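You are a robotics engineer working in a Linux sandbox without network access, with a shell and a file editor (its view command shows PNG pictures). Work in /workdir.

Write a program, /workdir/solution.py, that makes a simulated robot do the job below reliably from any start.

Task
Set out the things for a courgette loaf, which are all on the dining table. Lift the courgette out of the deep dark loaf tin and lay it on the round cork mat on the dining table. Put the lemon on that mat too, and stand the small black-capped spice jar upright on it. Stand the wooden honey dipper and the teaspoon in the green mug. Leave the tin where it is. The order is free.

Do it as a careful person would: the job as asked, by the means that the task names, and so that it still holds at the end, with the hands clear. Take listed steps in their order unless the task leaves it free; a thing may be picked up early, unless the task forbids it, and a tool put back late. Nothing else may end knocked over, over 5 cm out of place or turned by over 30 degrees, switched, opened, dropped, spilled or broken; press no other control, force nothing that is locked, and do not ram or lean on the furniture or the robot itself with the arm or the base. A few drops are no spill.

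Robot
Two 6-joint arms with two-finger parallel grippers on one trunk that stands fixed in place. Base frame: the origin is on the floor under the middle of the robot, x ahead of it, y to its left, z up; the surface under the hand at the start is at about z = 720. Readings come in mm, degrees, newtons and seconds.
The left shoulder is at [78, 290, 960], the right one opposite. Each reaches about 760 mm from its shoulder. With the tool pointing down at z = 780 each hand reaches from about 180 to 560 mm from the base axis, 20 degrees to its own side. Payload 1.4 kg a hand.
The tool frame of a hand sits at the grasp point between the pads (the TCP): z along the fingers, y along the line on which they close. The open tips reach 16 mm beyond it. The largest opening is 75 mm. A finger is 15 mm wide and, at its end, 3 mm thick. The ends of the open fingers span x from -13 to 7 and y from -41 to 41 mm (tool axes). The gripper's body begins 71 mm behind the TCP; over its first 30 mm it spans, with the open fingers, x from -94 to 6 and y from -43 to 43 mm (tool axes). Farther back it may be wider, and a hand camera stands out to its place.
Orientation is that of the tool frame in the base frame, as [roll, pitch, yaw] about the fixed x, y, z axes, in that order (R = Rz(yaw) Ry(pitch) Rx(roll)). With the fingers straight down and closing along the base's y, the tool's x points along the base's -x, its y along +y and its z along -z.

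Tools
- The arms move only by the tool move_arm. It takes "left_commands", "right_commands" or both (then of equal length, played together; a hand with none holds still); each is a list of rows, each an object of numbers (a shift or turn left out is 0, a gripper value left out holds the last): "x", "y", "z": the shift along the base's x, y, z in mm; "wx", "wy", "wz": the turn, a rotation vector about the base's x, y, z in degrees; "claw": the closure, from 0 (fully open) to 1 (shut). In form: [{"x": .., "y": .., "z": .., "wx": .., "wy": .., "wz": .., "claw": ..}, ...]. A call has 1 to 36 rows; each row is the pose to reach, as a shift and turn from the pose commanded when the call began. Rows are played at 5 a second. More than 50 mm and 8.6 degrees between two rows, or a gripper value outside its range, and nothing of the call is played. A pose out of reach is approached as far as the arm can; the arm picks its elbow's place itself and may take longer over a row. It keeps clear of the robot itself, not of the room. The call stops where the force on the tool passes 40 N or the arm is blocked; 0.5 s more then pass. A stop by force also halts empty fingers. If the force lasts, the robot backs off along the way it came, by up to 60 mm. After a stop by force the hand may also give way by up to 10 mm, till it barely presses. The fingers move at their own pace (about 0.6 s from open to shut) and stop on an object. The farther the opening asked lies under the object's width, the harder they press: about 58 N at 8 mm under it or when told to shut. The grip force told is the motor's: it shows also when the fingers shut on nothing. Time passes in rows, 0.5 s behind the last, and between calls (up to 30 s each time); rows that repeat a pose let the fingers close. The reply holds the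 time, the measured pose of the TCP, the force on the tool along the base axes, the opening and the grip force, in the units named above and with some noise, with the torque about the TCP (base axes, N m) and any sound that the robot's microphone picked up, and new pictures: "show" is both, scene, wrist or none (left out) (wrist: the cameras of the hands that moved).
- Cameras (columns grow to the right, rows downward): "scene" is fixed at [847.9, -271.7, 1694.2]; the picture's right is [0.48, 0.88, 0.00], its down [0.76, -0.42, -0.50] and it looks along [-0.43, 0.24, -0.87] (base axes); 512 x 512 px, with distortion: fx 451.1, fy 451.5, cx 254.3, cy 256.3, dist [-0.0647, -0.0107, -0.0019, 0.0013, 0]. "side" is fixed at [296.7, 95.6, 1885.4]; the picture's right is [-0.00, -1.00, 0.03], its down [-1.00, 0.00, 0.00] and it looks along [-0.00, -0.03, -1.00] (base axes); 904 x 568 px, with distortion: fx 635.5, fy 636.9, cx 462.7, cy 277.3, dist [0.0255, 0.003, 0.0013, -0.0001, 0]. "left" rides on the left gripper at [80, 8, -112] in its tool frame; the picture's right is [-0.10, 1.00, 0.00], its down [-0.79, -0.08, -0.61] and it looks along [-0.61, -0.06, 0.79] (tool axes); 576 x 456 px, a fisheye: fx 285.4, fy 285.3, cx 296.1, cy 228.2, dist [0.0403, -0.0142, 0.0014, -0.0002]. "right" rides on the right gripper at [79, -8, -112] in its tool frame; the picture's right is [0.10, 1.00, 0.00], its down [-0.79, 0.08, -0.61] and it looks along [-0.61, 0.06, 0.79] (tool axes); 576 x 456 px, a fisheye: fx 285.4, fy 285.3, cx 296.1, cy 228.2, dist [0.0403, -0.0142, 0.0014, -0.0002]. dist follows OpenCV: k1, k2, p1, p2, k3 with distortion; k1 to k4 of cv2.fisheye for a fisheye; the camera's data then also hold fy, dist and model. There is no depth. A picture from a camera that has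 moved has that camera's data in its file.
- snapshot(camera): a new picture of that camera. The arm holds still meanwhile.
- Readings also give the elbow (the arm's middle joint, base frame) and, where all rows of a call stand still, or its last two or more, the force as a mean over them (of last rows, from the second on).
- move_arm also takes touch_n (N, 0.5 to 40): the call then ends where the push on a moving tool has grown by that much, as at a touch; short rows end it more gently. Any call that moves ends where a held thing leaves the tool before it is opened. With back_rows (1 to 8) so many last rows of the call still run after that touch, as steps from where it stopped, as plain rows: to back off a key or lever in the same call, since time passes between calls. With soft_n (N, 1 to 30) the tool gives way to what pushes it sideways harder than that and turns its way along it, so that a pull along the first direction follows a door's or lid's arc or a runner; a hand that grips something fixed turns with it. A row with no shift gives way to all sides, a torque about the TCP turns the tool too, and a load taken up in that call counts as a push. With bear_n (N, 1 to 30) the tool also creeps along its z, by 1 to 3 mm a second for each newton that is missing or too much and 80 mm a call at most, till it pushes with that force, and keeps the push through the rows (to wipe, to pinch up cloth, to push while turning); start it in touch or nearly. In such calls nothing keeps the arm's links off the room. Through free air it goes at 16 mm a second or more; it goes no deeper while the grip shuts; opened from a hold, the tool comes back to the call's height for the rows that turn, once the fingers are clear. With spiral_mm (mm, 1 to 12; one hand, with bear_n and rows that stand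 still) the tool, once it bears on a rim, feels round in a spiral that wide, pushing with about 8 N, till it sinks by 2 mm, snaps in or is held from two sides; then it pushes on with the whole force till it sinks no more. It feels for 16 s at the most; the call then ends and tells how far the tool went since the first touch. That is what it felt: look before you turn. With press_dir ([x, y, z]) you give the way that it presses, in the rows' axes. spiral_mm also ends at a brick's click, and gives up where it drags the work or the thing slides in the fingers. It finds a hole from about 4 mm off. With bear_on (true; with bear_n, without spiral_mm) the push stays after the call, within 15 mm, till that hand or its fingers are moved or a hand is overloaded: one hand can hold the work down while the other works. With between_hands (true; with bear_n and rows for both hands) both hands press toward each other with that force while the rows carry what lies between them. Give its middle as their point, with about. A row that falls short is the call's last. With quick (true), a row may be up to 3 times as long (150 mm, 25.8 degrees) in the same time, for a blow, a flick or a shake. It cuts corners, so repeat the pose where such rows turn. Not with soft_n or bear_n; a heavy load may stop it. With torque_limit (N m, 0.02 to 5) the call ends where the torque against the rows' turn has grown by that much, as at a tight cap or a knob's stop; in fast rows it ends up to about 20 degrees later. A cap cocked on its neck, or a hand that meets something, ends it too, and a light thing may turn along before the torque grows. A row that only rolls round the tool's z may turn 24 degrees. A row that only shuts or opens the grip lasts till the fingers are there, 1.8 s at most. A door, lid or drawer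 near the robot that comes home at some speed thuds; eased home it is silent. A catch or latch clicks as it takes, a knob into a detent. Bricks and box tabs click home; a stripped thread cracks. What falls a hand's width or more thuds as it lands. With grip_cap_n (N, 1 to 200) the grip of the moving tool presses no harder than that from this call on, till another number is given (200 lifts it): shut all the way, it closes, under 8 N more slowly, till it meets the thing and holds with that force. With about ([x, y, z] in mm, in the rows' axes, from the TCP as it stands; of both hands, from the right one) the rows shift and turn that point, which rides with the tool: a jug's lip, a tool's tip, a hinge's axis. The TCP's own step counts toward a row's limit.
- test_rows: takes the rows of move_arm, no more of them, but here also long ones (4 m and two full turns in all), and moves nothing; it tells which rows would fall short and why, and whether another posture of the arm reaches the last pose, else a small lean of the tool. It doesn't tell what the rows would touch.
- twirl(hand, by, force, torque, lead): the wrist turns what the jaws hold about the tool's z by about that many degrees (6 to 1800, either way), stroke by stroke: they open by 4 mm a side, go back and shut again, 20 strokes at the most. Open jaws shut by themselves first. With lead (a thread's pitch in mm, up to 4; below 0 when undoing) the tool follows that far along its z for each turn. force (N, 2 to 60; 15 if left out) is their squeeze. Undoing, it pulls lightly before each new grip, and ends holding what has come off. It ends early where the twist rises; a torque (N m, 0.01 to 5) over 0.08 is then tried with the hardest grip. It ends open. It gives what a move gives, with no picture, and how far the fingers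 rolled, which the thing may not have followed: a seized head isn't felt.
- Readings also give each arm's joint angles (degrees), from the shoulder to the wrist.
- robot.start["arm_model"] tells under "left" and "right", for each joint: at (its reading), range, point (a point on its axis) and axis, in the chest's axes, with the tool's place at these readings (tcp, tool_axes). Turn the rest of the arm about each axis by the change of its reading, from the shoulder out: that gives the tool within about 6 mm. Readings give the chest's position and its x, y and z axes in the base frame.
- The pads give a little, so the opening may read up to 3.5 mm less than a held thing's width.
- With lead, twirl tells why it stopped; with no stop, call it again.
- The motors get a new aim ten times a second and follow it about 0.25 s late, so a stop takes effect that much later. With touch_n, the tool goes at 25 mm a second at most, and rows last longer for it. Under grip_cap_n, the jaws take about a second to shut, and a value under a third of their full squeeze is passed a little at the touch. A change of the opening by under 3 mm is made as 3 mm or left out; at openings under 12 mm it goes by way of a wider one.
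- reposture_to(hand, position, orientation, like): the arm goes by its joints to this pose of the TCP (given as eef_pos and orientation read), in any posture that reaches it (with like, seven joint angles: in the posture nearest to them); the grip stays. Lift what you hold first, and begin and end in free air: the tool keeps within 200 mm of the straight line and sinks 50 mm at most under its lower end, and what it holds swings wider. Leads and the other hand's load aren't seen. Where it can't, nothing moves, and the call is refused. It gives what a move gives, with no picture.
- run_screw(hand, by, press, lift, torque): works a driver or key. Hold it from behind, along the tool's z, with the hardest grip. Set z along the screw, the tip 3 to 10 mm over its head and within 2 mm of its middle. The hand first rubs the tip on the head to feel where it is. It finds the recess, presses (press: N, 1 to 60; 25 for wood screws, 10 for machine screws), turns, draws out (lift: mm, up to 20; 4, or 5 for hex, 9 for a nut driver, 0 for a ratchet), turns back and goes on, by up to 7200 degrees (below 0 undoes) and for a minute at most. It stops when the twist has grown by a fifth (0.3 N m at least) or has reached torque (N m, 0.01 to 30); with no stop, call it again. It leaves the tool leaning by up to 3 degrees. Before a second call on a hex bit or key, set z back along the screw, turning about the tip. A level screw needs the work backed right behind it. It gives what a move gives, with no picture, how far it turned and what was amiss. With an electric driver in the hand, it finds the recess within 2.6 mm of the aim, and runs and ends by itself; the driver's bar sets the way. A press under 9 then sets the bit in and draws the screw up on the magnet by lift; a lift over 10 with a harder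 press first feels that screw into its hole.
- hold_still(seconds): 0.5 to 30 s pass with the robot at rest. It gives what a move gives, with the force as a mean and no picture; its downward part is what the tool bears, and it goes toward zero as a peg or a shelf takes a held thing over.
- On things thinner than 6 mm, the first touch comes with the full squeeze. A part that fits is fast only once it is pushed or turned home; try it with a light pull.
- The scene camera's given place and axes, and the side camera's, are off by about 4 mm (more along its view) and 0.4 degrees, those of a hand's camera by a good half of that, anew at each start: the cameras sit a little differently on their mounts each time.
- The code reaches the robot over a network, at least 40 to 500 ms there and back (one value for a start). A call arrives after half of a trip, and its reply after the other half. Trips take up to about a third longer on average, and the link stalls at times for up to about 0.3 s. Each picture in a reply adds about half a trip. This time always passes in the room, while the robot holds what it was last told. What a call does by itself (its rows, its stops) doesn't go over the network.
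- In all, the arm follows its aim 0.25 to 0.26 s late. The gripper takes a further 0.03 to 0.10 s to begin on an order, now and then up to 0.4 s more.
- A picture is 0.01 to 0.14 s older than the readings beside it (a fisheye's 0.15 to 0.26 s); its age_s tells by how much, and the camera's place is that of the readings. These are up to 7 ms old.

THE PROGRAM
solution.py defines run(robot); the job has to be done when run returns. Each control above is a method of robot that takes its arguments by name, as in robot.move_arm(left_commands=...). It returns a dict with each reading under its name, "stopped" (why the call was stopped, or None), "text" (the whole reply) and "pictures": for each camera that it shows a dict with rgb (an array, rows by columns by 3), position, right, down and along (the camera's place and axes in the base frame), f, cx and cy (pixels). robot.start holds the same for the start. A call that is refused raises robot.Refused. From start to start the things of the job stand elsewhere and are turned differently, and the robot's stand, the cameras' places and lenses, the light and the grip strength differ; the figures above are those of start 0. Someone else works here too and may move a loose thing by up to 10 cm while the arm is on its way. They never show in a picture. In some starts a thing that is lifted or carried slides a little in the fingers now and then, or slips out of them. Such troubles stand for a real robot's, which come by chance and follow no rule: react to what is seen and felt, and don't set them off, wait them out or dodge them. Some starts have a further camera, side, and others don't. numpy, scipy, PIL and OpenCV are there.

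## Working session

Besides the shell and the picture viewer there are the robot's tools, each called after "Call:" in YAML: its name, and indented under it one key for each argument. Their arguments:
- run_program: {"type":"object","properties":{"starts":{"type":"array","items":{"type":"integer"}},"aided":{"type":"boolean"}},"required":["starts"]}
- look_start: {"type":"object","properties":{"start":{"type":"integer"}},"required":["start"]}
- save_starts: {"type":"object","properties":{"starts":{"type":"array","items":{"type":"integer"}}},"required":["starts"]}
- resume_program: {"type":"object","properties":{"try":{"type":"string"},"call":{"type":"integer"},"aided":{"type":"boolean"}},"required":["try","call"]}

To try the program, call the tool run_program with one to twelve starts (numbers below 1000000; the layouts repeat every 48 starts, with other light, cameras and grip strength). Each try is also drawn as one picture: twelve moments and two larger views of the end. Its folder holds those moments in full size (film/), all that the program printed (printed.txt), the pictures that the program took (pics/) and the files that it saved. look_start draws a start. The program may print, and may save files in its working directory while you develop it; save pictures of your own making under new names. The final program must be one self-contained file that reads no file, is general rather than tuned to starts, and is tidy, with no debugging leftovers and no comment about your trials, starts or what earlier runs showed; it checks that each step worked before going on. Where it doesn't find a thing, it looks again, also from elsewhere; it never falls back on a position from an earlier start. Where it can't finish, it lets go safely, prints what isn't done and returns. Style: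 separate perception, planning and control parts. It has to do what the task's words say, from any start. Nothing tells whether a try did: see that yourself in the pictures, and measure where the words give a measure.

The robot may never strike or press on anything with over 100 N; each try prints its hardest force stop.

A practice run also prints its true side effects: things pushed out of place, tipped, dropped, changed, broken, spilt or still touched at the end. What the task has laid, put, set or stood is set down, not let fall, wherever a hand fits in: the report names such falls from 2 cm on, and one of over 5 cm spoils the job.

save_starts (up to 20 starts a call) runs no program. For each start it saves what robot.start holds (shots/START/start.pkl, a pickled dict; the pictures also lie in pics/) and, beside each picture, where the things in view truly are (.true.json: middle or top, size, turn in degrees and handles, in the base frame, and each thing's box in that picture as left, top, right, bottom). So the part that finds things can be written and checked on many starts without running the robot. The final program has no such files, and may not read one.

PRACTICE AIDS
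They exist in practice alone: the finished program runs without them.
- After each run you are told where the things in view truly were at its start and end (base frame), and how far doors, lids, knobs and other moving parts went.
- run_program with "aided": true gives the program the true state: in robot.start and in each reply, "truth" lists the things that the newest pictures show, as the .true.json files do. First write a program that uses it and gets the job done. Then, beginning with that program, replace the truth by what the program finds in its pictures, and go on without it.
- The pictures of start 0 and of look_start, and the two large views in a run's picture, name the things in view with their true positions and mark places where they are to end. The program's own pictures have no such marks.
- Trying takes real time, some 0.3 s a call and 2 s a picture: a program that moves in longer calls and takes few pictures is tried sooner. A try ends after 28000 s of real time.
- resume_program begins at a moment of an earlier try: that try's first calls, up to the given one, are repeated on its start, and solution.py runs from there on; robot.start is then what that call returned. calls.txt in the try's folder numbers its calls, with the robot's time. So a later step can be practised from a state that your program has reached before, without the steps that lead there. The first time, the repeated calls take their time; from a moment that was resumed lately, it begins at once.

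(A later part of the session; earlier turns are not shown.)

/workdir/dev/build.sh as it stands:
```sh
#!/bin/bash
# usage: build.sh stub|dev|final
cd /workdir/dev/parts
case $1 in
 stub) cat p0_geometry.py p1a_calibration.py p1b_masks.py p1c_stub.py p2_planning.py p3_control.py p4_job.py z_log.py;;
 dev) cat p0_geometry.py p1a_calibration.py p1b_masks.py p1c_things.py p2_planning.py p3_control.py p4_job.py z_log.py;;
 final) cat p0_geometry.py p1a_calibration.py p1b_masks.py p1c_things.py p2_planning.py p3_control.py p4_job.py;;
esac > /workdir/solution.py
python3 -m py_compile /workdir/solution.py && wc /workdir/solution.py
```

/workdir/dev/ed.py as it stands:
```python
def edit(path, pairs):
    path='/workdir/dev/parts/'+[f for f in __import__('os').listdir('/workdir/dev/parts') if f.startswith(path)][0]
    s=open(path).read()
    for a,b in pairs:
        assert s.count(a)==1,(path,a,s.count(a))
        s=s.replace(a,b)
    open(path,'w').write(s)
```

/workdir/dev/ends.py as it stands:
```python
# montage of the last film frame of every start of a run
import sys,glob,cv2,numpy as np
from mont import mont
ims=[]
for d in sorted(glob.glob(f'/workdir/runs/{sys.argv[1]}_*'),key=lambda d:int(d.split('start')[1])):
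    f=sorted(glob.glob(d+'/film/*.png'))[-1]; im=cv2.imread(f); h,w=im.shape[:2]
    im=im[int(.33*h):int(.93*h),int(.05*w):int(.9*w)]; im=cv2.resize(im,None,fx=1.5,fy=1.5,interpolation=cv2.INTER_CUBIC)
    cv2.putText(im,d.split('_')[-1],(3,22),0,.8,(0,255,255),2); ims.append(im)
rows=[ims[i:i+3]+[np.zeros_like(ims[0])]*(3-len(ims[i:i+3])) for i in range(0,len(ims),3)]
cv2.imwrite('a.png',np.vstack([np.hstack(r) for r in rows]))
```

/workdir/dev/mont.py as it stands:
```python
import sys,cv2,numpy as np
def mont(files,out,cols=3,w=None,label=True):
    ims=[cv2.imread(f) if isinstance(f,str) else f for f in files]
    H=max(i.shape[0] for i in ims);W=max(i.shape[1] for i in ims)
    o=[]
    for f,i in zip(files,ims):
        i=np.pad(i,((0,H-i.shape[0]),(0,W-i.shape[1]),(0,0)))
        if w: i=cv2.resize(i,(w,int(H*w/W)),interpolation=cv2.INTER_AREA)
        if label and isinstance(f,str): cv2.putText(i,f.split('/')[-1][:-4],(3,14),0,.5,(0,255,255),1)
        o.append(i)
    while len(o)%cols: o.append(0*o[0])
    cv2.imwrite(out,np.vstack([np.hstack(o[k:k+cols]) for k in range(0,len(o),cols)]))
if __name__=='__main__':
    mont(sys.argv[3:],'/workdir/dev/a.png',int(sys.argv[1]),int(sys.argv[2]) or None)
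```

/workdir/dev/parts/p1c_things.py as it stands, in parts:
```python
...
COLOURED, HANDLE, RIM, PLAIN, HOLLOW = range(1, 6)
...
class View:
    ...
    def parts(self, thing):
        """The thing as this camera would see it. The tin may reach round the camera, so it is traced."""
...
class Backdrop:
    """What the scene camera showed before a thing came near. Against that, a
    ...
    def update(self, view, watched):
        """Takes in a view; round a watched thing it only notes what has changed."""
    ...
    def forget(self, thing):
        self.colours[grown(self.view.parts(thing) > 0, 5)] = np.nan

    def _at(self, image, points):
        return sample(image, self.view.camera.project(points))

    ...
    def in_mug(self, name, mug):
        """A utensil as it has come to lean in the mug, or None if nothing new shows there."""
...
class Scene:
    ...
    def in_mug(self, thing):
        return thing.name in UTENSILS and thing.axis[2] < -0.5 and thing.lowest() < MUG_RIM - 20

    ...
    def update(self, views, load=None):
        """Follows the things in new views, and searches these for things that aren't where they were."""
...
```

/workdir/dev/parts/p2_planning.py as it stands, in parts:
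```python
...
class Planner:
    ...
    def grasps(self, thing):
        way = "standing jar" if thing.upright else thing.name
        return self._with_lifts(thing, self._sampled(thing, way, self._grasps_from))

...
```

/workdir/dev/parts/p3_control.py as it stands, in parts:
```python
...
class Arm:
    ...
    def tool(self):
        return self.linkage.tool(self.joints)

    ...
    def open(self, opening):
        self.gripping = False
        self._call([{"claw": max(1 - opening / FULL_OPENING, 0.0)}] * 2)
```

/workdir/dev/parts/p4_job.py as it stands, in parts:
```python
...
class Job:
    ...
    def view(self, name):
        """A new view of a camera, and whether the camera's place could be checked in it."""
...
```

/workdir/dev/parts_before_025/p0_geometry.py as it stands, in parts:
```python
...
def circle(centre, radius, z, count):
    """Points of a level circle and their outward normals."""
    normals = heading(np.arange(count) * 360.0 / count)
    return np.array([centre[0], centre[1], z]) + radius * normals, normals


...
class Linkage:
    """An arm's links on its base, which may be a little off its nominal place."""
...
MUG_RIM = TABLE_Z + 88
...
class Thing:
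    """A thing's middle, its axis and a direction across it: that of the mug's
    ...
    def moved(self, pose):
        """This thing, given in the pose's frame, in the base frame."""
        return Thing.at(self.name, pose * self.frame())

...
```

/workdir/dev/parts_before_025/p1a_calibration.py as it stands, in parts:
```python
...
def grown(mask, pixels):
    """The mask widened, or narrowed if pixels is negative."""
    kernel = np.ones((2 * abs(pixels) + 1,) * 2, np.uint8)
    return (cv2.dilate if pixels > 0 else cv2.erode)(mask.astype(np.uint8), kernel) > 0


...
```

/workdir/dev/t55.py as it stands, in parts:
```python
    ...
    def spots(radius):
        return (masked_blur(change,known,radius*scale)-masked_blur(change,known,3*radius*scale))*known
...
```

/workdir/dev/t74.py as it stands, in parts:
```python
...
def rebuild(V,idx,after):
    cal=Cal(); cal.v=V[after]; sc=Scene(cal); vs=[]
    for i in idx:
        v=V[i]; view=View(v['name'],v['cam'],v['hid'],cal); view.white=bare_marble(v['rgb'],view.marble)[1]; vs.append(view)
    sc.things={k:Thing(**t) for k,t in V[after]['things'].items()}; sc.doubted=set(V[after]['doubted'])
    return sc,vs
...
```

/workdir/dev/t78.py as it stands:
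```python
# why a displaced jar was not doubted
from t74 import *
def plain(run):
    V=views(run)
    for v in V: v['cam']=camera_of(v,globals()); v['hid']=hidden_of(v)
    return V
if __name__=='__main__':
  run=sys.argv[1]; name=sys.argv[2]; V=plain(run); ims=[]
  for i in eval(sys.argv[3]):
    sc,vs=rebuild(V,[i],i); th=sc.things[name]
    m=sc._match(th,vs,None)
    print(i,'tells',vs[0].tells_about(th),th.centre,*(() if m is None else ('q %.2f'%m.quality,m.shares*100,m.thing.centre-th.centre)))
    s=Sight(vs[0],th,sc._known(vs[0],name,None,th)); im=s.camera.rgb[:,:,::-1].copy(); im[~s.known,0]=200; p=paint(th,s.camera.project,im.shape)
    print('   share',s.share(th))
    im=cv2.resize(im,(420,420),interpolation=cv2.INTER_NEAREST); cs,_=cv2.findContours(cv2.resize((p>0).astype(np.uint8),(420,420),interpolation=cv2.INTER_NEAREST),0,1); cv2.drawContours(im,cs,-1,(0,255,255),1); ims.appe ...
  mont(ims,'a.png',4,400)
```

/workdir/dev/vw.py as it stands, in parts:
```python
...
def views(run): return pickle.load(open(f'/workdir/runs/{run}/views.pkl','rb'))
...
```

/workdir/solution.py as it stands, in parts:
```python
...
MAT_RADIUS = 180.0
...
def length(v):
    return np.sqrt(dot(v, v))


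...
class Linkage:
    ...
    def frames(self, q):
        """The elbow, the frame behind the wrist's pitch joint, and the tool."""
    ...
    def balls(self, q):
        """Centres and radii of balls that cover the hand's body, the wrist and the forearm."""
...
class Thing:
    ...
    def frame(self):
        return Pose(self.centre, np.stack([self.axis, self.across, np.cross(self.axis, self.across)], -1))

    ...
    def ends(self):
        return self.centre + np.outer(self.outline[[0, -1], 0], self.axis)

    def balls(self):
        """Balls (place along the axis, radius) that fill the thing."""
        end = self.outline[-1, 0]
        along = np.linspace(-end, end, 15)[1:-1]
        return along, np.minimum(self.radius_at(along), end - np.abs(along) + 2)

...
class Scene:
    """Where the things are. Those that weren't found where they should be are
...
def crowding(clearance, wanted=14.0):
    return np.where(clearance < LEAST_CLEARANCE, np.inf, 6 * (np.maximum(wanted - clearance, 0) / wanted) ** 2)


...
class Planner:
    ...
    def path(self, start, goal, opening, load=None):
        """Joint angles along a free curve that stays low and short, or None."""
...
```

View /workdir/dev/a.png

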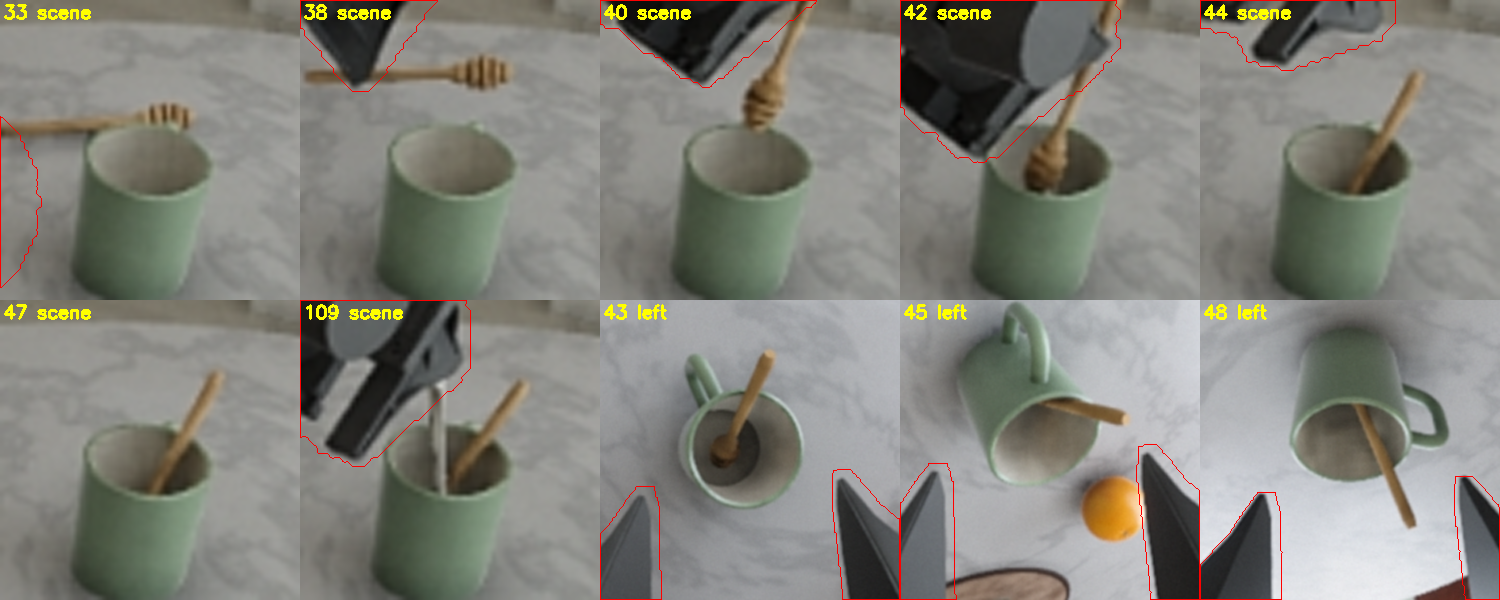

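```bash
cd /workdir/dev; cat > t82.py <<'E'
# replay the backdrop for the dipper in 025_start135
from t78 import *
import inspect
V=plain('025_start135'); b=Backdrop()
def V_(i): return rebuild(V,[i],i)[1][0]
T=lambda i,n: Thing(**V[i]['things'][n])
for i in [i for i in range(34) if V[i]['name']=='scene']: b.update(V_(i),None)
mug=T(36,'mug')
b.forget(*[T(36,'dipper'),mug][:len(inspect.signature(b.forget).parameters)])
for i in (38,40,42,44,46,47):
    a=V[i]['arms']['left']; load=a['load'] and Thing(**a['load']).moved(Linkage('left',a['base']).tool(a['q']))
    b.update(V_(i),load or mug)
    mouth=np.vstack([circle(mug.centre,r,MUG_RIM,12)[0] for r in (8,18,28)])
    r=None if load else b.in_mug('dipper',mug)
    print(i,'known %.2f change %.2f'%(b._at(b.known,mouth).mean(),b._at(b.change,mouth).mean()),r and r.axis*100)
E
python3 t82.py
python3 - <<'E'
from ed import edit
edit('p1c_th',[('''    def forget(self, thing):
        self.colours[grown(self.view.parts(thing) > 0, 5)] = np.nan
''','''    def forget(self, thing, mug):
        """Blanks the place from which a thing is taken, except where the mug's mouth is before it."""
        place = grown(self.view.parts(thing) > 0, 5)
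        if mug:
            place &= self.view.parts(mug) != HOLLOW
        self.colours[place] = np.nan
'''),
("self.backdrop.forget(self.things.pop(name))",'self.backdrop.forget(self.things.pop(name), self.things.get("mug"))')])
E
echo after; python3 t82.py
cat > t83.py <<'E'
import glob,re,collections
tot=collections.Counter(); slips=[]; ok=[]
for f in sorted(glob.glob('/workdir/runs/0[12]*/log.txt')):
    run=f.split('/')[3]
    if run[:3]<'015': continue
    L=open(f).read().splitlines(); name=None
    for i,l in enumerate(L):
        m=re.match(r'c\d+ v\d+ (\w+) (left|right) grasps.*hold \[(.*?)\] axis \[(.*?)\]',l)
        if m: name,hold,axis=m.group(1),m.group(3).split(),m.group(4).split()
        m=re.search(r'gripped ([\d.-]+) ([\d.-]+)',l)
        if m and float(m.group(1))>1.2 and 'gripped' not in L[i+1]:
            tot[name]+=1; loads=0
            for x in L[i+1:]:
                loads+=' load ' in x
                if 'left the tool' in x or 'slipped' in x: slips.append((name,loads,run,m.group(1),m.group(2),hold[0],axis[0],axis[2],re.findall(r'row \d+',x))); break
                if 'stood' in x or 'landed' in x: ok.append((name,float(m.group(1)),float(m.group(2)),float(hold[0]))); break
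print(tot)
for s in sorted(slips): print(*s)
import numpy as np
sp=np.array([o[1:] for o in ok if o[0]=='spoon' and o[1]>4]); print(len(sp),np.percentile(sp,[10,25,50,75,90],axis=0))
E
python3 t83.py
```

```text
38 known 0.60 change 0.00 None
40 known 0.61 change 0.06 None
42 known 0.60 change 0.56 None
44 known 0.61 change 0.47 None
46 known 0.61 change 0.46 None
47 known 0.61 change 0.45 None
after
38 known 1.00 change 0.00 None
40 known 1.00 change 0.11 None
42 known 0.95 change 0.90 None
44 known 1.00 change 0.68 [-46.1  29.3 -83.7]
46 known 1.00 change 0.65 [-46.1  29.3 -83.7]
47 known 1.00 change 0.64 [-46.1  29.3 -83.7]
Counter({'spoon': 90, 'jar': 82, 'lemon': 79, 'dipper': 78, 'courgette': 77})
jar 0 015_start24 43.5 15.8 -8.9 -82.5 -56.5 ['row 8']
jar 0 016_start26 43.4 16.5 -7. -50.2 -86.5 ['row 8']
jar 1 016_start26 43.4 16.4 -8.5 -54.8 -83.7 ['row 9']
jar 1 022_start103 43.4 16.3 -8.1 -75.3 -65.8 ['row 6']
jar 1 023_start110 43.4 16.1 -8.8 -62.5 -78.1 ['row 9']
lemon 0 015_start26 54.0 7.9 -21.5 -65.5 75.6 ['row 16']
lemon 0 016_start26 54.2 8.7 -21.9 -65. 76. ['row 14']
spoon 0 016_start0 12.2 9.8 13. -89. -45.6 ['row 1']
spoon 0 016_start26 7.6 9.7 -29.7 95.5 -29.6 ['row 6']
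spoon 0 021_start48 13.3 4.7 13.1 -87.9 -47.6 ['row 7']
spoon 0 021_start57 6.5 25.6 -33. 97.9 20.2 ['row 6']
spoon 0 022_start101 7.0 17.8 -22.7 100. 1.4 ['row 7']
spoon 0 022_start105 6.7 39.0 -32. 86.8 49.7 ['row 4']
spoon 0 023_start115 7.0 10.9 -32. 96.1 27.8 ['row 8']
spoon 0 025_start133 7.0 5.7 -25.8 95.7 29. ['row 7']
spoon 0 025_start135 6.6 24.9 -34.2 -93.4 35.7 ['row 8']
spoon 0 025_start135 7.0 7.2 -35.4 -94.1 33.8 ['row 7']
spoon 2 022_start106 6.2 39.2 -30.2 -98. 19.8 ['row 1']
spoon 3 019_start37 6.8 31.5 -36.7 87.5 48.4 ['row 8']
spoon 3 021_start56 6.6 22.0 -24.8 96.4 26.7 ['row 7']
spoon 3 022_start107 7.6 6.3 -28. 99.7 8.2 ['row 8']
spoon 3 023_start110 7.2 6.2 -23.4 99. 14.1 ['row 8']
46 [[  6.45    7.5   -35.55 ]
 [  6.7     9.825 -32.   ]
 [  6.8    34.35  -30.65 ]
 [  7.     37.3   -26.425]
 [  7.3    43.25  -19.6  ]]
```

```bash
cd /workdir/dev; grep -v "no registration\|miss \[\|in mug dipper" ../runs/025_start135/log.txt | awk '{c=substr($1,2)+0} c>=178 && c<=242' | sed "s/doubted \['dipper'\]//; s/unseen \['dipper'\]//" | cut -c1-140 | grep -v "look left *$"; echo; grep -v "no registration\|miss \[" ../runs/025_start131/log.txt | sed -n '/spoon left/,$p' | cut -c1-140 | grep -v "look left *$"
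```

```text
c178 v73   look left scene  
c178 v73 spoon left grasps 464 spots 6912 cost 16.9 hold [-31.5   0.4   9.6] axis [-98.4  -0.   18. ] open 20.0
c186 v76   gripped 6.8 38.9
c189 v78   look left scene 
c189 v78   load spoon [-27.4   0.   14.9] [-98.4  -0.   18. ] width 6.8 z 759.4 780.9
c189 v78   place 6912 [571.8 222.5 801.9] [  0.   37.5 -92.7]
c193 v80   look left scene 
c193 v80   load spoon [-27.4   0.   14.9] [-98.4  -0.   18. ] width 6.8 z 834.8 966.4
c193 v80   in hand  head moved [-0.5  3.3 -3.2]
c193 v80 SETBACK it has moved too far in the fingers
c196 v82   look left scene 
c196 v82   load spoon [-27.5   0.8  14.1] [-98.9   3.5  14.5] width 6.8 z 835.2 965.6
c196 v82   place 6912 none
c198 v84   look left scene 
c198 v84   load spoon [-27.5   0.8  14.1] [-98.9   3.5  14.5] width 6.8 z 835.0 965.4
c198 v84   place 2015 [450.  300.  726.7] [96.6 25.9  0. ]
c201 v86   look left scene 
c201 v86   load spoon [-27.5   0.8  14.1] [-98.9   3.5  14.5] width 6.8 z 766.3 787.8
c208 v86   landed None [-0.9 -0.9  1.2] [0.2, -0.7, -2.3]
c211 v86   visit left [449.1 299.  726.7]
c213 v88   look left scene 
c213 v88 spoon left grasps 500 spots 6912 cost 6.4 hold [-34.2   0.2   9.5] axis [-93.4  -0.   35.7] open 42.0
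c221 v91   gripped 6.6 24.9
c222 v91   says stopped in row 8 (left hand): the held thing left the tool; the commanded pose is now the measured one
c222 v91 SETBACK a move was stopped: stopped in row 8 (left hand): the held thing left the tool; the commanded pose is now the measured one
c222 v91 SETBACK it slipped from the fingers
c225 v91   visit left [446.  293.9 726.7]
c227 v93   look left scene 
c227 v93 spoon left grasps 500 spots 6912 cost 6.1 hold [-35.4   1.3  11.2] axis [-94.1  -0.   33.8] open 38.2
c236 v96   gripped 7.0 7.2
c237 v96   says stopped in row 7 (left hand): the held thing left the tool; the commanded pose is now the measured one
c237 v96 SETBACK a move was stopped: stopped in row 7 (left hand): the held thing left the tool; the commanded pose is now the measured one
c237 v96 SETBACK it slipped from the fingers
c240 v96   visit left [435.5 293.2 726.7]
c242 v98   look left scene 
c242 v98 spoon left grasps 496 spots 6912 cost 7.0 hold [-31.7   1.8  11.7] axis [-90.6  -0.   42.4] open 38.4

c123 v44 spoon left grasps 384 spots 6912 cost 4.1 hold [-24.6  -1.6  12.5] axis [97.   0.  24.1] open 39.9
c131 v47   gripped 2.4 8.9
c132 v47   gripped 1.9 30.4
c136 v49   look left scene
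c136 v49   load spoon [19.9 -0.  15.6] [97.   0.  24.1] width 1.9 z 764.5 785.9
c136 v49   place 6912 [578.1 144.8 793.9] [-25.3  14.6 -95.6]
c139 v51   look left scene
c139 v51   load spoon [19.9 -0.  15.6] [97.   0.  24.1] width 1.9 z 835.0 970.0
c139 v51   in hand  head moved [  1.8   9.9 -13. ]
c139 v51 SETBACK it has moved too far in the fingers
c142 v53   look left scene
c142 v53   load spoon [20.4  2.6 12.2] [98.9 10.5 10.4] width 1.9 z 839.4 968.0
c142 v53   place 6912 [578.2 144.7 793.9] [-25.3  14.6 -95.6]
c145 v55   look left scene
c145 v55   load spoon [20.4  2.6 12.2] [98.9 10.5 10.4] width 1.9 z 833.3 968.2
c145 v55   in hand  head moved [-0.8  3.3  3.2]
c150 v57   look left scene
c150 v57   load spoon [20.2  3.4 13.1] [98.1 13.9 13.7] width 1.9 z 781.7 917.8
c152 v57   stood [-2.5  3.5  1.5] [3.9, -0.6, -2.3]
c155 v57   visit left [585.  138.6 784.8]
c157 v59   in mug spoon [-18.9 -54.3 -81.8]
c157 v59   look left scene
c159 v60   look scene
```

```bash
cd /workdir/dev; ./build.sh dev
```

```text
  2485  14268 124265 /workdir/solution.py
```

Call:
run_program:
  starts: [138,139,140,141,142,143,144,145,146,147]
  aided: false

```text
start 138: the program ran to its end; ended at 328 s after 156 calls; force stops 0; side effects: none; picture: runs/026_start138/film.png
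truly, at the start (base frame, mm): courgette middle [370.0, 60.0, 747.0], turned -90.0 degrees; round place mat middle [510.0, -280.0, 723.0], turned -90.0 degrees; lemon middle [261.0, -163.0, 748.0], turned 34.0 degrees; jar of cinnamon middle [548.0, 14.0, 762.0], turned 168.0 degrees; honey dipper middle [368.0, 215.0, 732.0], turned -180.0 degrees; stoneware mug middle [583.0, 177.0, 764.0], turned -9.0 degrees; teaspoon middle [246.0, 31.0, 727.0], turned 86.0 degrees; loaf tin middle [370.0, 60.0, 755.0], turned -90.0 degrees
truly, at the end (base frame, mm): courgette middle [509.0, -351.0, 749.0], turned -179.0 degrees; round place mat middle [510.0, -280.0, 723.0], turned -90.0 degrees; lemon middle [432.0, -231.0, 754.0], turned -12.0 degrees; jar of cinnamon middle [558.0, -208.0, 768.0], turned 172.0 degrees; honey dipper middle [567.0, 164.0, 787.0], turned 148.0 degrees; stoneware mug middle [583.0, 177.0, 764.0], turned -9.0 degrees; teaspoon middle [560.0, 166.0, 784.0], turned 73.0 degrees
calls 156 views 57 cpu 42

start 139: the program ran to its end; ended at 335 s after 183 calls; force stops 0; side effects: none; picture: runs/026_start139/film.png
truly, at the start (base frame, mm): courgette middle [370.0, 160.0, 747.0], turned -90.0 degrees; round place mat middle [510.0, -180.0, 723.0], turned -90.0 degrees; lemon middle [219.0, 34.0, 748.0], turned 147.0 degrees; jar of cinnamon middle [543.0, 80.0, 762.0], turned 76.0 degrees; honey dipper middle [393.0, 394.0, 732.0], turned 79.0 degrees; stoneware mug middle [620.0, 297.0, 764.0], turned 101.0 degrees; teaspoon middle [268.0, 270.0, 727.0], turned -96.0 degrees; loaf tin middle [370.0, 160.0, 755.0], turned -90.0 degrees
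truly, at the end (base frame, mm): courgette middle [512.0, -251.0, 749.0], turned -165.0 degrees; round place mat middle [510.0, -180.0, 723.0], turned -90.0 degrees; lemon middle [444.0, -138.0, 754.0], turned 97.0 degrees; jar of cinnamon middle [562.0, -107.0, 768.0], turned 61.0 degrees; honey dipper middle [640.0, 273.0, 787.0], turned 119.0 degrees; stoneware mug middle [620.0, 297.0, 764.0], turned 101.0 degrees; teaspoon middle [638.0, 283.0, 784.0], turned -129.0 degrees
calls 183 views 72 cpu 55

start 140: the program ran to its end; ended at 306 s after 177 calls; force stops 0; side effects: none; picture: runs/026_start140/film.png
truly, at the start (base frame, mm): courgette middle [420.0, 60.0, 747.0], turned -90.0 degrees; round place mat middle [560.0, -280.0, 723.0], turned -90.0 degrees; lemon middle [305.0, -170.0, 748.0], turned -35.0 degrees; jar of cinnamon middle [660.0, -11.0, 762.0], turned -22.0 degrees; honey dipper middle [565.0, 236.0, 732.0], turned -57.0 degrees; stoneware mug middle [615.0, 74.0, 764.0], turned 176.0 degrees; teaspoon middle [278.0, -12.0, 727.0], turned 77.0 degrees; loaf tin middle [420.0, 60.0, 755.0], turned -90.0 degrees
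truly, at the end (base frame, mm): courgette middle [562.0, -351.0, 749.0], turned -165.0 degrees; round place mat middle [560.0, -280.0, 723.0], turned -90.0 degrees; lemon middle [485.0, -227.0, 754.0], turned -90.0 degrees; jar of cinnamon middle [613.0, -231.0, 768.0], turned -29.0 degrees; honey dipper middle [643.0, 61.0, 787.0], turned 176.0 degrees; stoneware mug middle [615.0, 74.0, 764.0], turned 176.0 degrees; teaspoon middle [638.0, 60.0, 784.0], turned 95.0 degrees
spoon: it isn't where it was
calls 177 views 61 cpu 47

start 141: the program ran to its end; ended at 308 s after 152 calls; force stops 0; side effects: none; picture: runs/026_start141/film.png
truly, at the start (base frame, mm): courgette middle [370.0, 110.0, 747.0], turned -90.0 degrees; round place mat middle [510.0, -230.0, 723.0], turned -90.0 degrees; lemon middle [249.0, -89.0, 748.0], turned 90.0 degrees; jar of cinnamon middle [601.0, 17.0, 762.0], turned -85.0 degrees; honey dipper middle [450.0, 385.0, 732.0], turned -44.0 degrees; stoneware mug middle [522.0, 130.0, 764.0], turned 159.0 degrees; teaspoon middle [228.0, 97.0, 727.0], turned 93.0 degrees; loaf tin middle [370.0, 110.0, 755.0], turned -90.0 degrees
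truly, at the end (base frame, mm): courgette middle [509.0, -300.0, 749.0], turned -166.0 degrees; round place mat middle [510.0, -230.0, 723.0], turned -90.0 degrees; lemon middle [431.0, -185.0, 754.0], turned 63.0 degrees; jar of cinnamon middle [563.0, -155.0, 768.0], turned -86.0 degrees; honey dipper middle [552.0, 132.0, 787.0], turned 162.0 degrees; stoneware mug middle [522.0, 130.0, 764.0], turned 159.0 degrees; teaspoon middle [545.0, 134.0, 783.0], turned -121.0 degrees
calls 152 views 57 cpu 43

start 142: the program ran to its end; ended at 268 s after 149 calls; force stops 0; side effects: none; picture: runs/026_start142/film.png
truly, at the start (base frame, mm): courgette middle [370.0, 160.0, 747.0], turned -90.0 degrees; round place mat middle [510.0, -180.0, 723.0], turned -90.0 degrees; lemon middle [269.0, -82.0, 748.0], turned -20.0 degrees; jar of cinnamon middle [589.0, 43.0, 762.0], turned 39.0 degrees; honey dipper middle [364.0, 366.0, 732.0], turned -116.0 degrees; stoneware mug middle [524.0, 285.0, 764.0], turned -8.0 degrees; teaspoon middle [220.0, 121.0, 727.0], turned 98.0 degrees; loaf tin middle [370.0, 160.0, 755.0], turned -90.0 degrees
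truly, at the end (base frame, mm): courgette middle [512.0, -249.0, 749.0], turned -165.0 degrees; round place mat middle [510.0, -180.0, 723.0], turned -90.0 degrees; lemon middle [434.0, -128.0, 754.0], turned -59.0 degrees; jar of cinnamon middle [561.0, -106.0, 768.0], turned 36.0 degrees; honey dipper middle [519.0, 284.0, 786.0], turned 119.0 degrees; stoneware mug middle [524.0, 285.0, 764.0], turned -8.0 degrees; teaspoon middle [512.0, 304.0, 786.0], turned -118.0 degrees
calls 149 views 57 cpu 42

start 143: the program ran to its end; ended at 255 s after 151 calls; force stops 0; side effects: none; picture: runs/026_start143/film.png
truly, at the start (base frame, mm): courgette middle [370.0, 110.0, 747.0], turned -90.0 degrees; round place mat middle [510.0, -230.0, 723.0], turned -90.0 degrees; lemon middle [245.0, -73.0, 748.0], turned -10.0 degrees; jar of cinnamon middle [587.0, -3.0, 762.0], turned -51.0 degrees; honey dipper middle [437.0, 365.0, 732.0], turned 42.0 degrees; stoneware mug middle [609.0, 243.0, 764.0], turned 66.0 degrees; teaspoon middle [237.0, 79.0, 727.0], turned -111.0 degrees; loaf tin middle [370.0, 110.0, 755.0], turned -90.0 degrees
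truly, at the end (base frame, mm): courgette middle [507.0, -300.0, 749.0], turned -180.0 degrees; round place mat middle [510.0, -230.0, 723.0], turned -90.0 degrees; lemon middle [437.0, -180.0, 754.0], turned -71.0 degrees; jar of cinnamon middle [566.0, -154.0, 768.0], turned -38.0 degrees; honey dipper middle [606.0, 213.0, 786.0], turned 65.0 degrees; stoneware mug middle [609.0, 243.0, 764.0], turned 66.0 degrees; teaspoon middle [618.0, 226.0, 786.0], turned 173.0 degrees
calls 151 views 57 cpu 43

start 144: the program ran to its end; ended at 392 s after 213 calls; force stops 0; side effects: none; picture: runs/026_start144/film.png
truly, at the start (base frame, mm): courgette middle [320.0, 110.0, 747.0], turned -90.0 degrees; round place mat middle [460.0, -230.0, 723.0], turned -90.0 degrees; lemon middle [192.0, 9.0, 748.0], turned 132.0 degrees; jar of cinnamon middle [483.0, -5.0, 762.0], turned -145.0 degrees; honey dipper middle [389.0, 338.0, 732.0], turned -171.0 degrees; stoneware mug middle [491.0, 182.0, 764.0], turned -64.0 degrees; teaspoon middle [200.0, 100.0, 727.0], turned 0.0 degrees; loaf tin middle [320.0, 110.0, 755.0], turned -90.0 degrees; orange middle [650.0, 50.0, 755.0], turned -90.0 degrees
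truly, at the end (base frame, mm): courgette middle [456.0, -300.0, 749.0], turned 180.0 degrees; round place mat middle [460.0, -230.0, 723.0], turned -90.0 degrees; lemon middle [412.0, -161.0, 754.0], turned 74.0 degrees; jar of cinnamon middle [505.0, -91.0, 768.0], turned -147.0 degrees; honey dipper middle [486.0, 185.0, 785.0], turned 66.0 degrees; stoneware mug middle [491.0, 182.0, 764.0], turned -64.0 degrees; teaspoon middle [484.0, 183.0, 790.0], turned 130.0 degrees
lemon: there is no room for the hand
jar: a move was stopped: stopped in row 8 (right hand): the held thing left the tool; the commanded pose is now the measured one
calls 213 views 77 cpu 74

start 145: the program ran to its end; ended at 348 s after 184 calls; force stops 0; side effects: none; picture: runs/026_start145/film.png
truly, at the start (base frame, mm): courgette middle [420.0, 60.0, 747.0], turned -90.0 degrees; round place mat middle [560.0, -280.0, 723.0], turned -90.0 degrees; lemon middle [247.0, -62.0, 748.0], turned 176.0 degrees; jar of cinnamon middle [619.0, -17.0, 762.0], turned 71.0 degrees; honey dipper middle [585.0, 236.0, 732.0], turned 50.0 degrees; stoneware mug middle [659.0, 105.0, 764.0], turned 12.0 degrees; teaspoon middle [319.0, 78.0, 727.0], turned -83.0 degrees; loaf tin middle [420.0, 60.0, 755.0], turned -90.0 degrees
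truly, at the end (base frame, mm): courgette middle [558.0, -351.0, 749.0], turned -165.0 degrees; round place mat middle [560.0, -280.0, 723.0], turned -90.0 degrees; lemon middle [488.0, -235.0, 754.0], turned 97.0 degrees; jar of cinnamon middle [610.0, -208.0, 768.0], turned 46.0 degrees; honey dipper middle [653.0, 92.0, 786.0], turned 119.0 degrees; stoneware mug middle [659.0, 105.0, 764.0], turned 12.0 degrees; teaspoon middle [625.0, 118.0, 792.0], turned -67.0 degrees
jar: it isn't where it was
spoon: a move was stopped: stopped in row 6 (left hand): the held thing left the tool; the commanded pose is now the measured one
spoon: a move was stopped: stopped in row 8 (left hand): the held thing left the tool; the commanded pose is now the measured one
calls 184 views 67 cpu 53

start 146: the program ran to its end; ended at 270 s after 151 calls; force stops 0; side effects: none; picture: runs/026_start146/film.png
truly, at the start (base frame, mm): courgette middle [370.0, 60.0, 747.0], turned -90.0 degrees; round place mat middle [510.0, -280.0, 723.0], turned -90.0 degrees; lemon middle [238.0, 22.0, 748.0], turned -178.0 degrees; jar of cinnamon middle [593.0, -45.0, 762.0], turned 170.0 degrees; honey dipper middle [509.0, 370.0, 732.0], turned -91.0 degrees; stoneware mug middle [612.0, 194.0, 764.0], turned 7.0 degrees; teaspoon middle [265.0, 155.0, 727.0], turned 89.0 degrees; loaf tin middle [370.0, 60.0, 755.0], turned -90.0 degrees
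truly, at the end (base frame, mm): courgette middle [510.0, -352.0, 749.0], turned 180.0 degrees; round place mat middle [510.0, -280.0, 723.0], turned -90.0 degrees; lemon middle [441.0, -234.0, 754.0], turned 122.0 degrees; jar of cinnamon middle [563.0, -207.0, 768.0], turned 146.0 degrees; honey dipper middle [608.0, 192.0, 787.0], turned 141.0 degrees; stoneware mug middle [612.0, 194.0, 764.0], turned 7.0 degrees; teaspoon middle [602.0, 204.0, 784.0], turned -116.0 degrees
calls 151 views 57 cpu 42

start 147: the program ran to its end; ended at 281 s after 168 calls; force stops 0; side effects: none; picture: runs/026_start147/film.png
truly, at the start (base frame, mm): courgette middle [420.0, 60.0, 747.0], turned -90.0 degrees; round place mat middle [560.0, -280.0, 723.0], turned -90.0 degrees; lemon middle [324.0, -158.0, 748.0], turned -177.0 degrees; jar of cinnamon middle [599.0, -21.0, 762.0], turned 41.0 degrees; honey dipper middle [608.0, 296.0, 732.0], turned -162.0 degrees; stoneware mug middle [631.0, 145.0, 764.0], turned 87.0 degrees; teaspoon middle [286.0, 63.0, 727.0], turned 105.0 degrees; loaf tin middle [420.0, 60.0, 755.0], turned -90.0 degrees
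truly, at the end (base frame, mm): courgette middle [561.0, -351.0, 749.0], turned -165.0 degrees; round place mat middle [560.0, -280.0, 723.0], turned -90.0 degrees; lemon middle [491.0, -235.0, 754.0], turned 137.0 degrees; jar of cinnamon middle [614.0, -206.0, 768.0], turned 22.0 degrees; honey dipper middle [637.0, 107.0, 791.0], turned 94.0 degrees; stoneware mug middle [631.0, 145.0, 764.0], turned 87.0 degrees; teaspoon middle [636.0, 117.0, 783.0], turned 141.0 degrees
dipper: there is no room for the hand
calls 168 views 62 cpu 45
```

```bash
cd /workdir/dev; sed -i 's/im=im\[int(.33\*h):int(.93\*h),int(.05\*w):int(.9\*w)\]; im=cv2.resize(im,None,fx=1.5,fy=1.5,interpolation=cv2.INTER_CUBIC)/im=im[int(.2*h):int(.93*h),int(.17*w):int(.83*w)]/; s/i:i+3/i:i+5/g; s/(3-len/(5-len/; s/len(ims),3)/len(ims),5)/' ends.py; python3 ends.py 025; cp a.png b.png; python3 ends.py 026; python3 -c "
import cv2,numpy as np; cv2.imwrite('a.png',np.vstack([cv2.imread('b.png'),cv2.imread('a.png')]))"; for s in 144 145; do echo == $s; grep -v "no registration\|miss \[" ../runs/026_start$s/log.txt | grep -B6 -A5 "left the tool" | grep -v says | cut -c1-140 | grep -v "look \(left\|right\) *$"; done
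```

```text
== 144
c89 v31   gripped 43.2 16.5
c93 v33   look right scene
c93 v33   load jar [-6.2 -0.  -4.1] [-46.5  -0.  -88.5] width 43.2 z 766.9 852.2
c93 v33   place 840 [ 508.6 -156.1  768.5] [  0.   0. 100.]
c94 v33 SETBACK a move was stopped: stopped in row 8 (right hand): the held thing left the tool; the commanded pose is now the measured one
c97 v33   visit right [ 509.  -147.4  768.5]
c99 v35   look right scene doubted ['jar'] unseen ['jar']
c100 v35   visit right [ 509.  -147.4  768.5]
c102 v37   look right scene
c104 v37 dipper left grasps 500 spots 6912 cost 0.9 hold [-26.7  -1.   12. ] axis [96.7 -0.  25.7] open 43.4
== 145
c144 v50   gripped 7.8 10.8
c148 v52   look left scene
c148 v52   load spoon [25.1  0.  22.8] [91.  -0.  41.5] width 7.8 z 766.4 787.9
c148 v52   place 6912 [640.4  89.5 795.9] [-15.    8.7 -98.5]
c149 v52 SETBACK a move was stopped: stopped in row 6 (left hand): the held thing left the tool; the commanded pose is now the measured one
c153 v52   visit right [308.7  27.8 726.7]
c155 v54   look right scene
c156 v54 spoon left grasps 297 spots 6912 cost 6.0 hold [-27.3  -2.   11.6] axis [99.9 -0.   3.4] open 29.8
--
c168 v59   place 6912 [640.2  89.8 795.9] [-15.    8.7 -98.5]
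c171 v61   look left scene
c171 v61   load spoon [26.5  0.  11. ] [99.9 -0.   3.4] width 7.7 z 832.5 971.2
c171 v61   in hand  head moved [ -1.  -10.5   6.9]
c176 v63   look left scene
c176 v63   load spoon [26.2 -3.2 13.1] [ 98.9 -10.5  10.3] width 7.7 z 784.5 923.3
c177 v63 SETBACK a move was stopped: stopped in row 8 (left hand): the held thing left the tool; the commanded pose is now the measured one
c180 v63   visit left [655.8 109.4 784.8]
c182 v65   in mug spoon [-23.7  53.3 -81.2]
c182 v65   look left scene
c184 v66   look scene
```

View /workdir/dev/a.png

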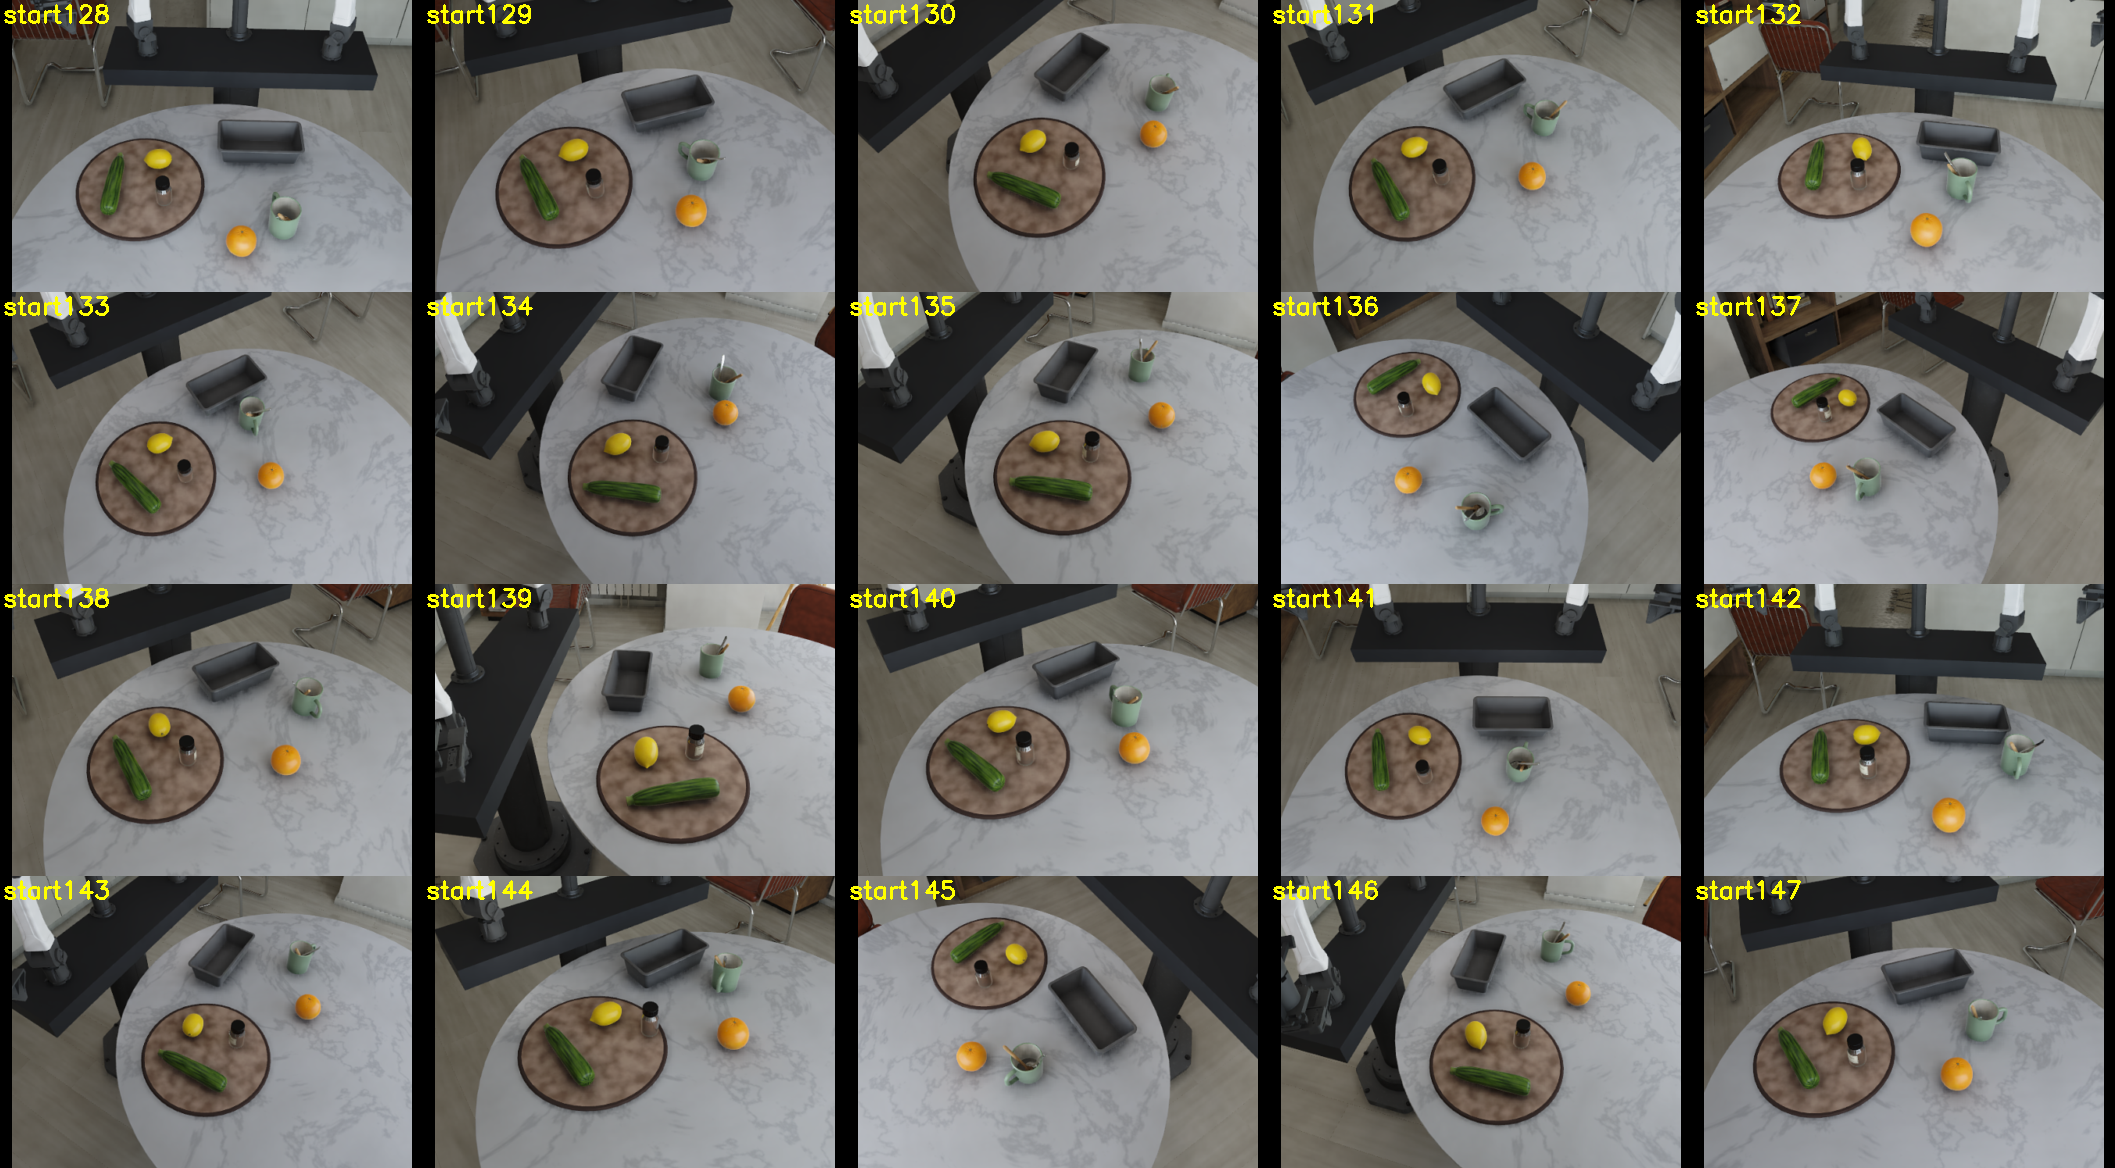

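```bash
cd /workdir/dev; cp -r parts parts_before_027; python3 - <<'E'
from ed import edit
edit('p1c_th',[('''        inside = MAT_RADIUS - length(thing.ends()[:, :2] - self.things["mat"].centre[:2]).max()
        return inside > 10 and (name != "jar" or thing.upright)
''','''        return self.mat_room(thing, thing.frame()) > 15 and (name != "jar" or thing.upright)
'''),
('''    def in_tin(self, thing):
''','''    def mat_room(self, thing, frames):
        """How far the whole of a thing would be inside the mat's rim in each frame."""
        along, radii = thing.balls()
        offsets = frames.place(np.outer(along, X)) - self.things["mat"].centre
        return MAT_RADIUS - (length(offsets[..., :2]) + radii).max(-1)

    def in_tin(self, thing):
''')])
edit('p2',[('''        along, radii = thing.balls()
        inside = MAT_RADIUS - (length(spots.frame.place(np.outer(along, X))[..., :2] - middle) + radii).max(-1)
        spots.cost = spots.cost + crowding(inside - 18, 25.0)
''','''        spots.cost = spots.cost + crowding(self.scene.mat_room(thing, spots.frame) - 18, 25.0)
''')])
E
./build.sh final; awk 'length>120' ../solution.py | wc -l; grep -n "print(\|open(\|pickle\|truth\|import " ../solution.py; grep -n "#" ../solution.py | grep -v -- "-----" | cut -c1-130
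cat > t84.py <<'E'
# mat margins at the end of earlier tries, by the new rule
from t78 import *
low=[]
for d in sorted(glob.glob('/workdir/runs/02[2-6]_*')):
    run=os.path.basename(d); V=views(run); sc=Scene(None); sc.things={k:Thing(**t) for k,t in V[-1]['things'].items()}
    low+=[(round(float(sc.mat_room(sc.things[n],sc.things[n].frame()))),n,run) for n in ('courgette','lemon','jar')]
print(sorted(low)[:6])
E
python3 t84.py
```

```text
  2352  13524 117324 /workdir/solution.py
0
8:import copy
9:from contextlib import suppress
10:from dataclasses import dataclass, replace
11:from itertools import product
13:import cv2
14:import numpy as np
15:from scipy.optimize import minimize
16:from scipy.spatial.transform import Rotation
2021:    def open(self, opening):
2108:            print(f"{name}: not found")
2291:                print(f"{arm.load.name}: {setback}")
2306:                arm.open(max(release_opening(name), arm.opening + 6))
2321:                print(f"{name}: no hand can take it")
2332:                print(f"{name}: {setback}")
2348:        print("Not done:", ", ".join(undone))
19:# Geometry
213:# The arm. Its joints are azimuth, shoulder, elbow, wrist pitch, wrist yaw and
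214:# roll, counted alike on both sides; at zero it points straight up.
285:# A finger, from its tip back: z, the least and greatest x, and its thickness.
323:# The things, as outlines turned about their axis: (place along it, radius).
473:# Perception: where the cameras and the hands truly are
823:# Perception: the things
826:# The parts of a thing: one in its telling colour, a utensil's handle, the
827:# tin's rim, a part with no telling colour, and a hollow.
831:# The hue and the chroma of the coloured things against the marble's white,
832:# each as a range with soft ends.
839:# The things in the order of looking, with the weights of colour and of edges
840:# under which a good match scores about one.
845:# Changes of a pose from which a fit may start.
1375:# Planning
1380:# How high a thing is carried, and how far it may slide down in the fingers unnoticed.
1387:# For each way of taking a thing, the least, the best and the greatest of: the
1388:# place along the thing, the fingers' lean along it, their swing round it, their
1389:# skew about the vertical, and their opening.
1401:# Behind this place the spoon's handle lies too flat on the table to be pinched.
1523:    # Grasps
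1669:    # Places
1788:    # Ways and viewpoints
1868:# Control
1872:# Paces: the most that the tool shifts, that it turns and that a joint turns in one row.
2027:# The job
2030:# The things in the order of work, each with the arm that is tried first.
2036:# A spoon that has rolled between the fingers is held by its faces, and then firmly.
2057:    # Looking
2111:    # Moving
2152:    # Taking
2222:    # Putting
2309:    # The whole
[(12, 'jar', '026_start144'), (39, 'courgette', '022_start107'), (39, 'courgette', '025_start134'), (40, 'courgette', '025_start128'), (42, 'courgette', '024_start122'), (42, 'courgette', '025_start135')]
```

```bash
cd /workdir; ls; wc -l solution.py; ls runs | tail -5; cat dev/build.sh; cat dev/ends.py
```

```text
__pycache__
dev
pics
runs
shots
solution.py
start0
2352 solution.py
026_start143
026_start144
026_start145
026_start146
026_start147
#!/bin/bash
# usage: build.sh stub|dev|final
cd /workdir/dev/parts
case $1 in
 stub) cat p0_geometry.py p1a_calibration.py p1b_masks.py p1c_stub.py p2_planning.py p3_control.py p4_job.py z_log.py;;
 dev) cat p0_geometry.py p1a_calibration.py p1b_masks.py p1c_things.py p2_planning.py p3_control.py p4_job.py z_log.py;;
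 final) cat p0_geometry.py p1a_calibration.py p1b_masks.py p1c_things.py p2_planning.py p3_control.py p4_job.py;;
esac > /workdir/solution.py
python3 -m py_compile /workdir/solution.py && wc /workdir/solution.py
# montage of the last film frame of every start of a run
import sys,glob,cv2,numpy as np
from mont import mont
ims=[]
for d in sorted(glob.glob(f'/workdir/runs/{sys.argv[1]}_*'),key=lambda d:int(d.split('start')[1])):
    f=sorted(glob.glob(d+'/film/*.png'))[-1]; im=cv2.imread(f); h,w=im.shape[:2]
    im=im[int(.2*h):int(.93*h),int(.17*w):int(.83*w)]
    cv2.putText(im,d.split('_')[-1],(3,22),0,.8,(0,255,255),2); ims.append(im)
rows=[ims[i:i+5]+[np.zeros_like(ims[0])]*(5-len(ims[i:i+5])) for i in range(0,len(ims),5)]
cv2.imwrite('a.png',np.vstack([np.hstack(r) for r in rows]))
```

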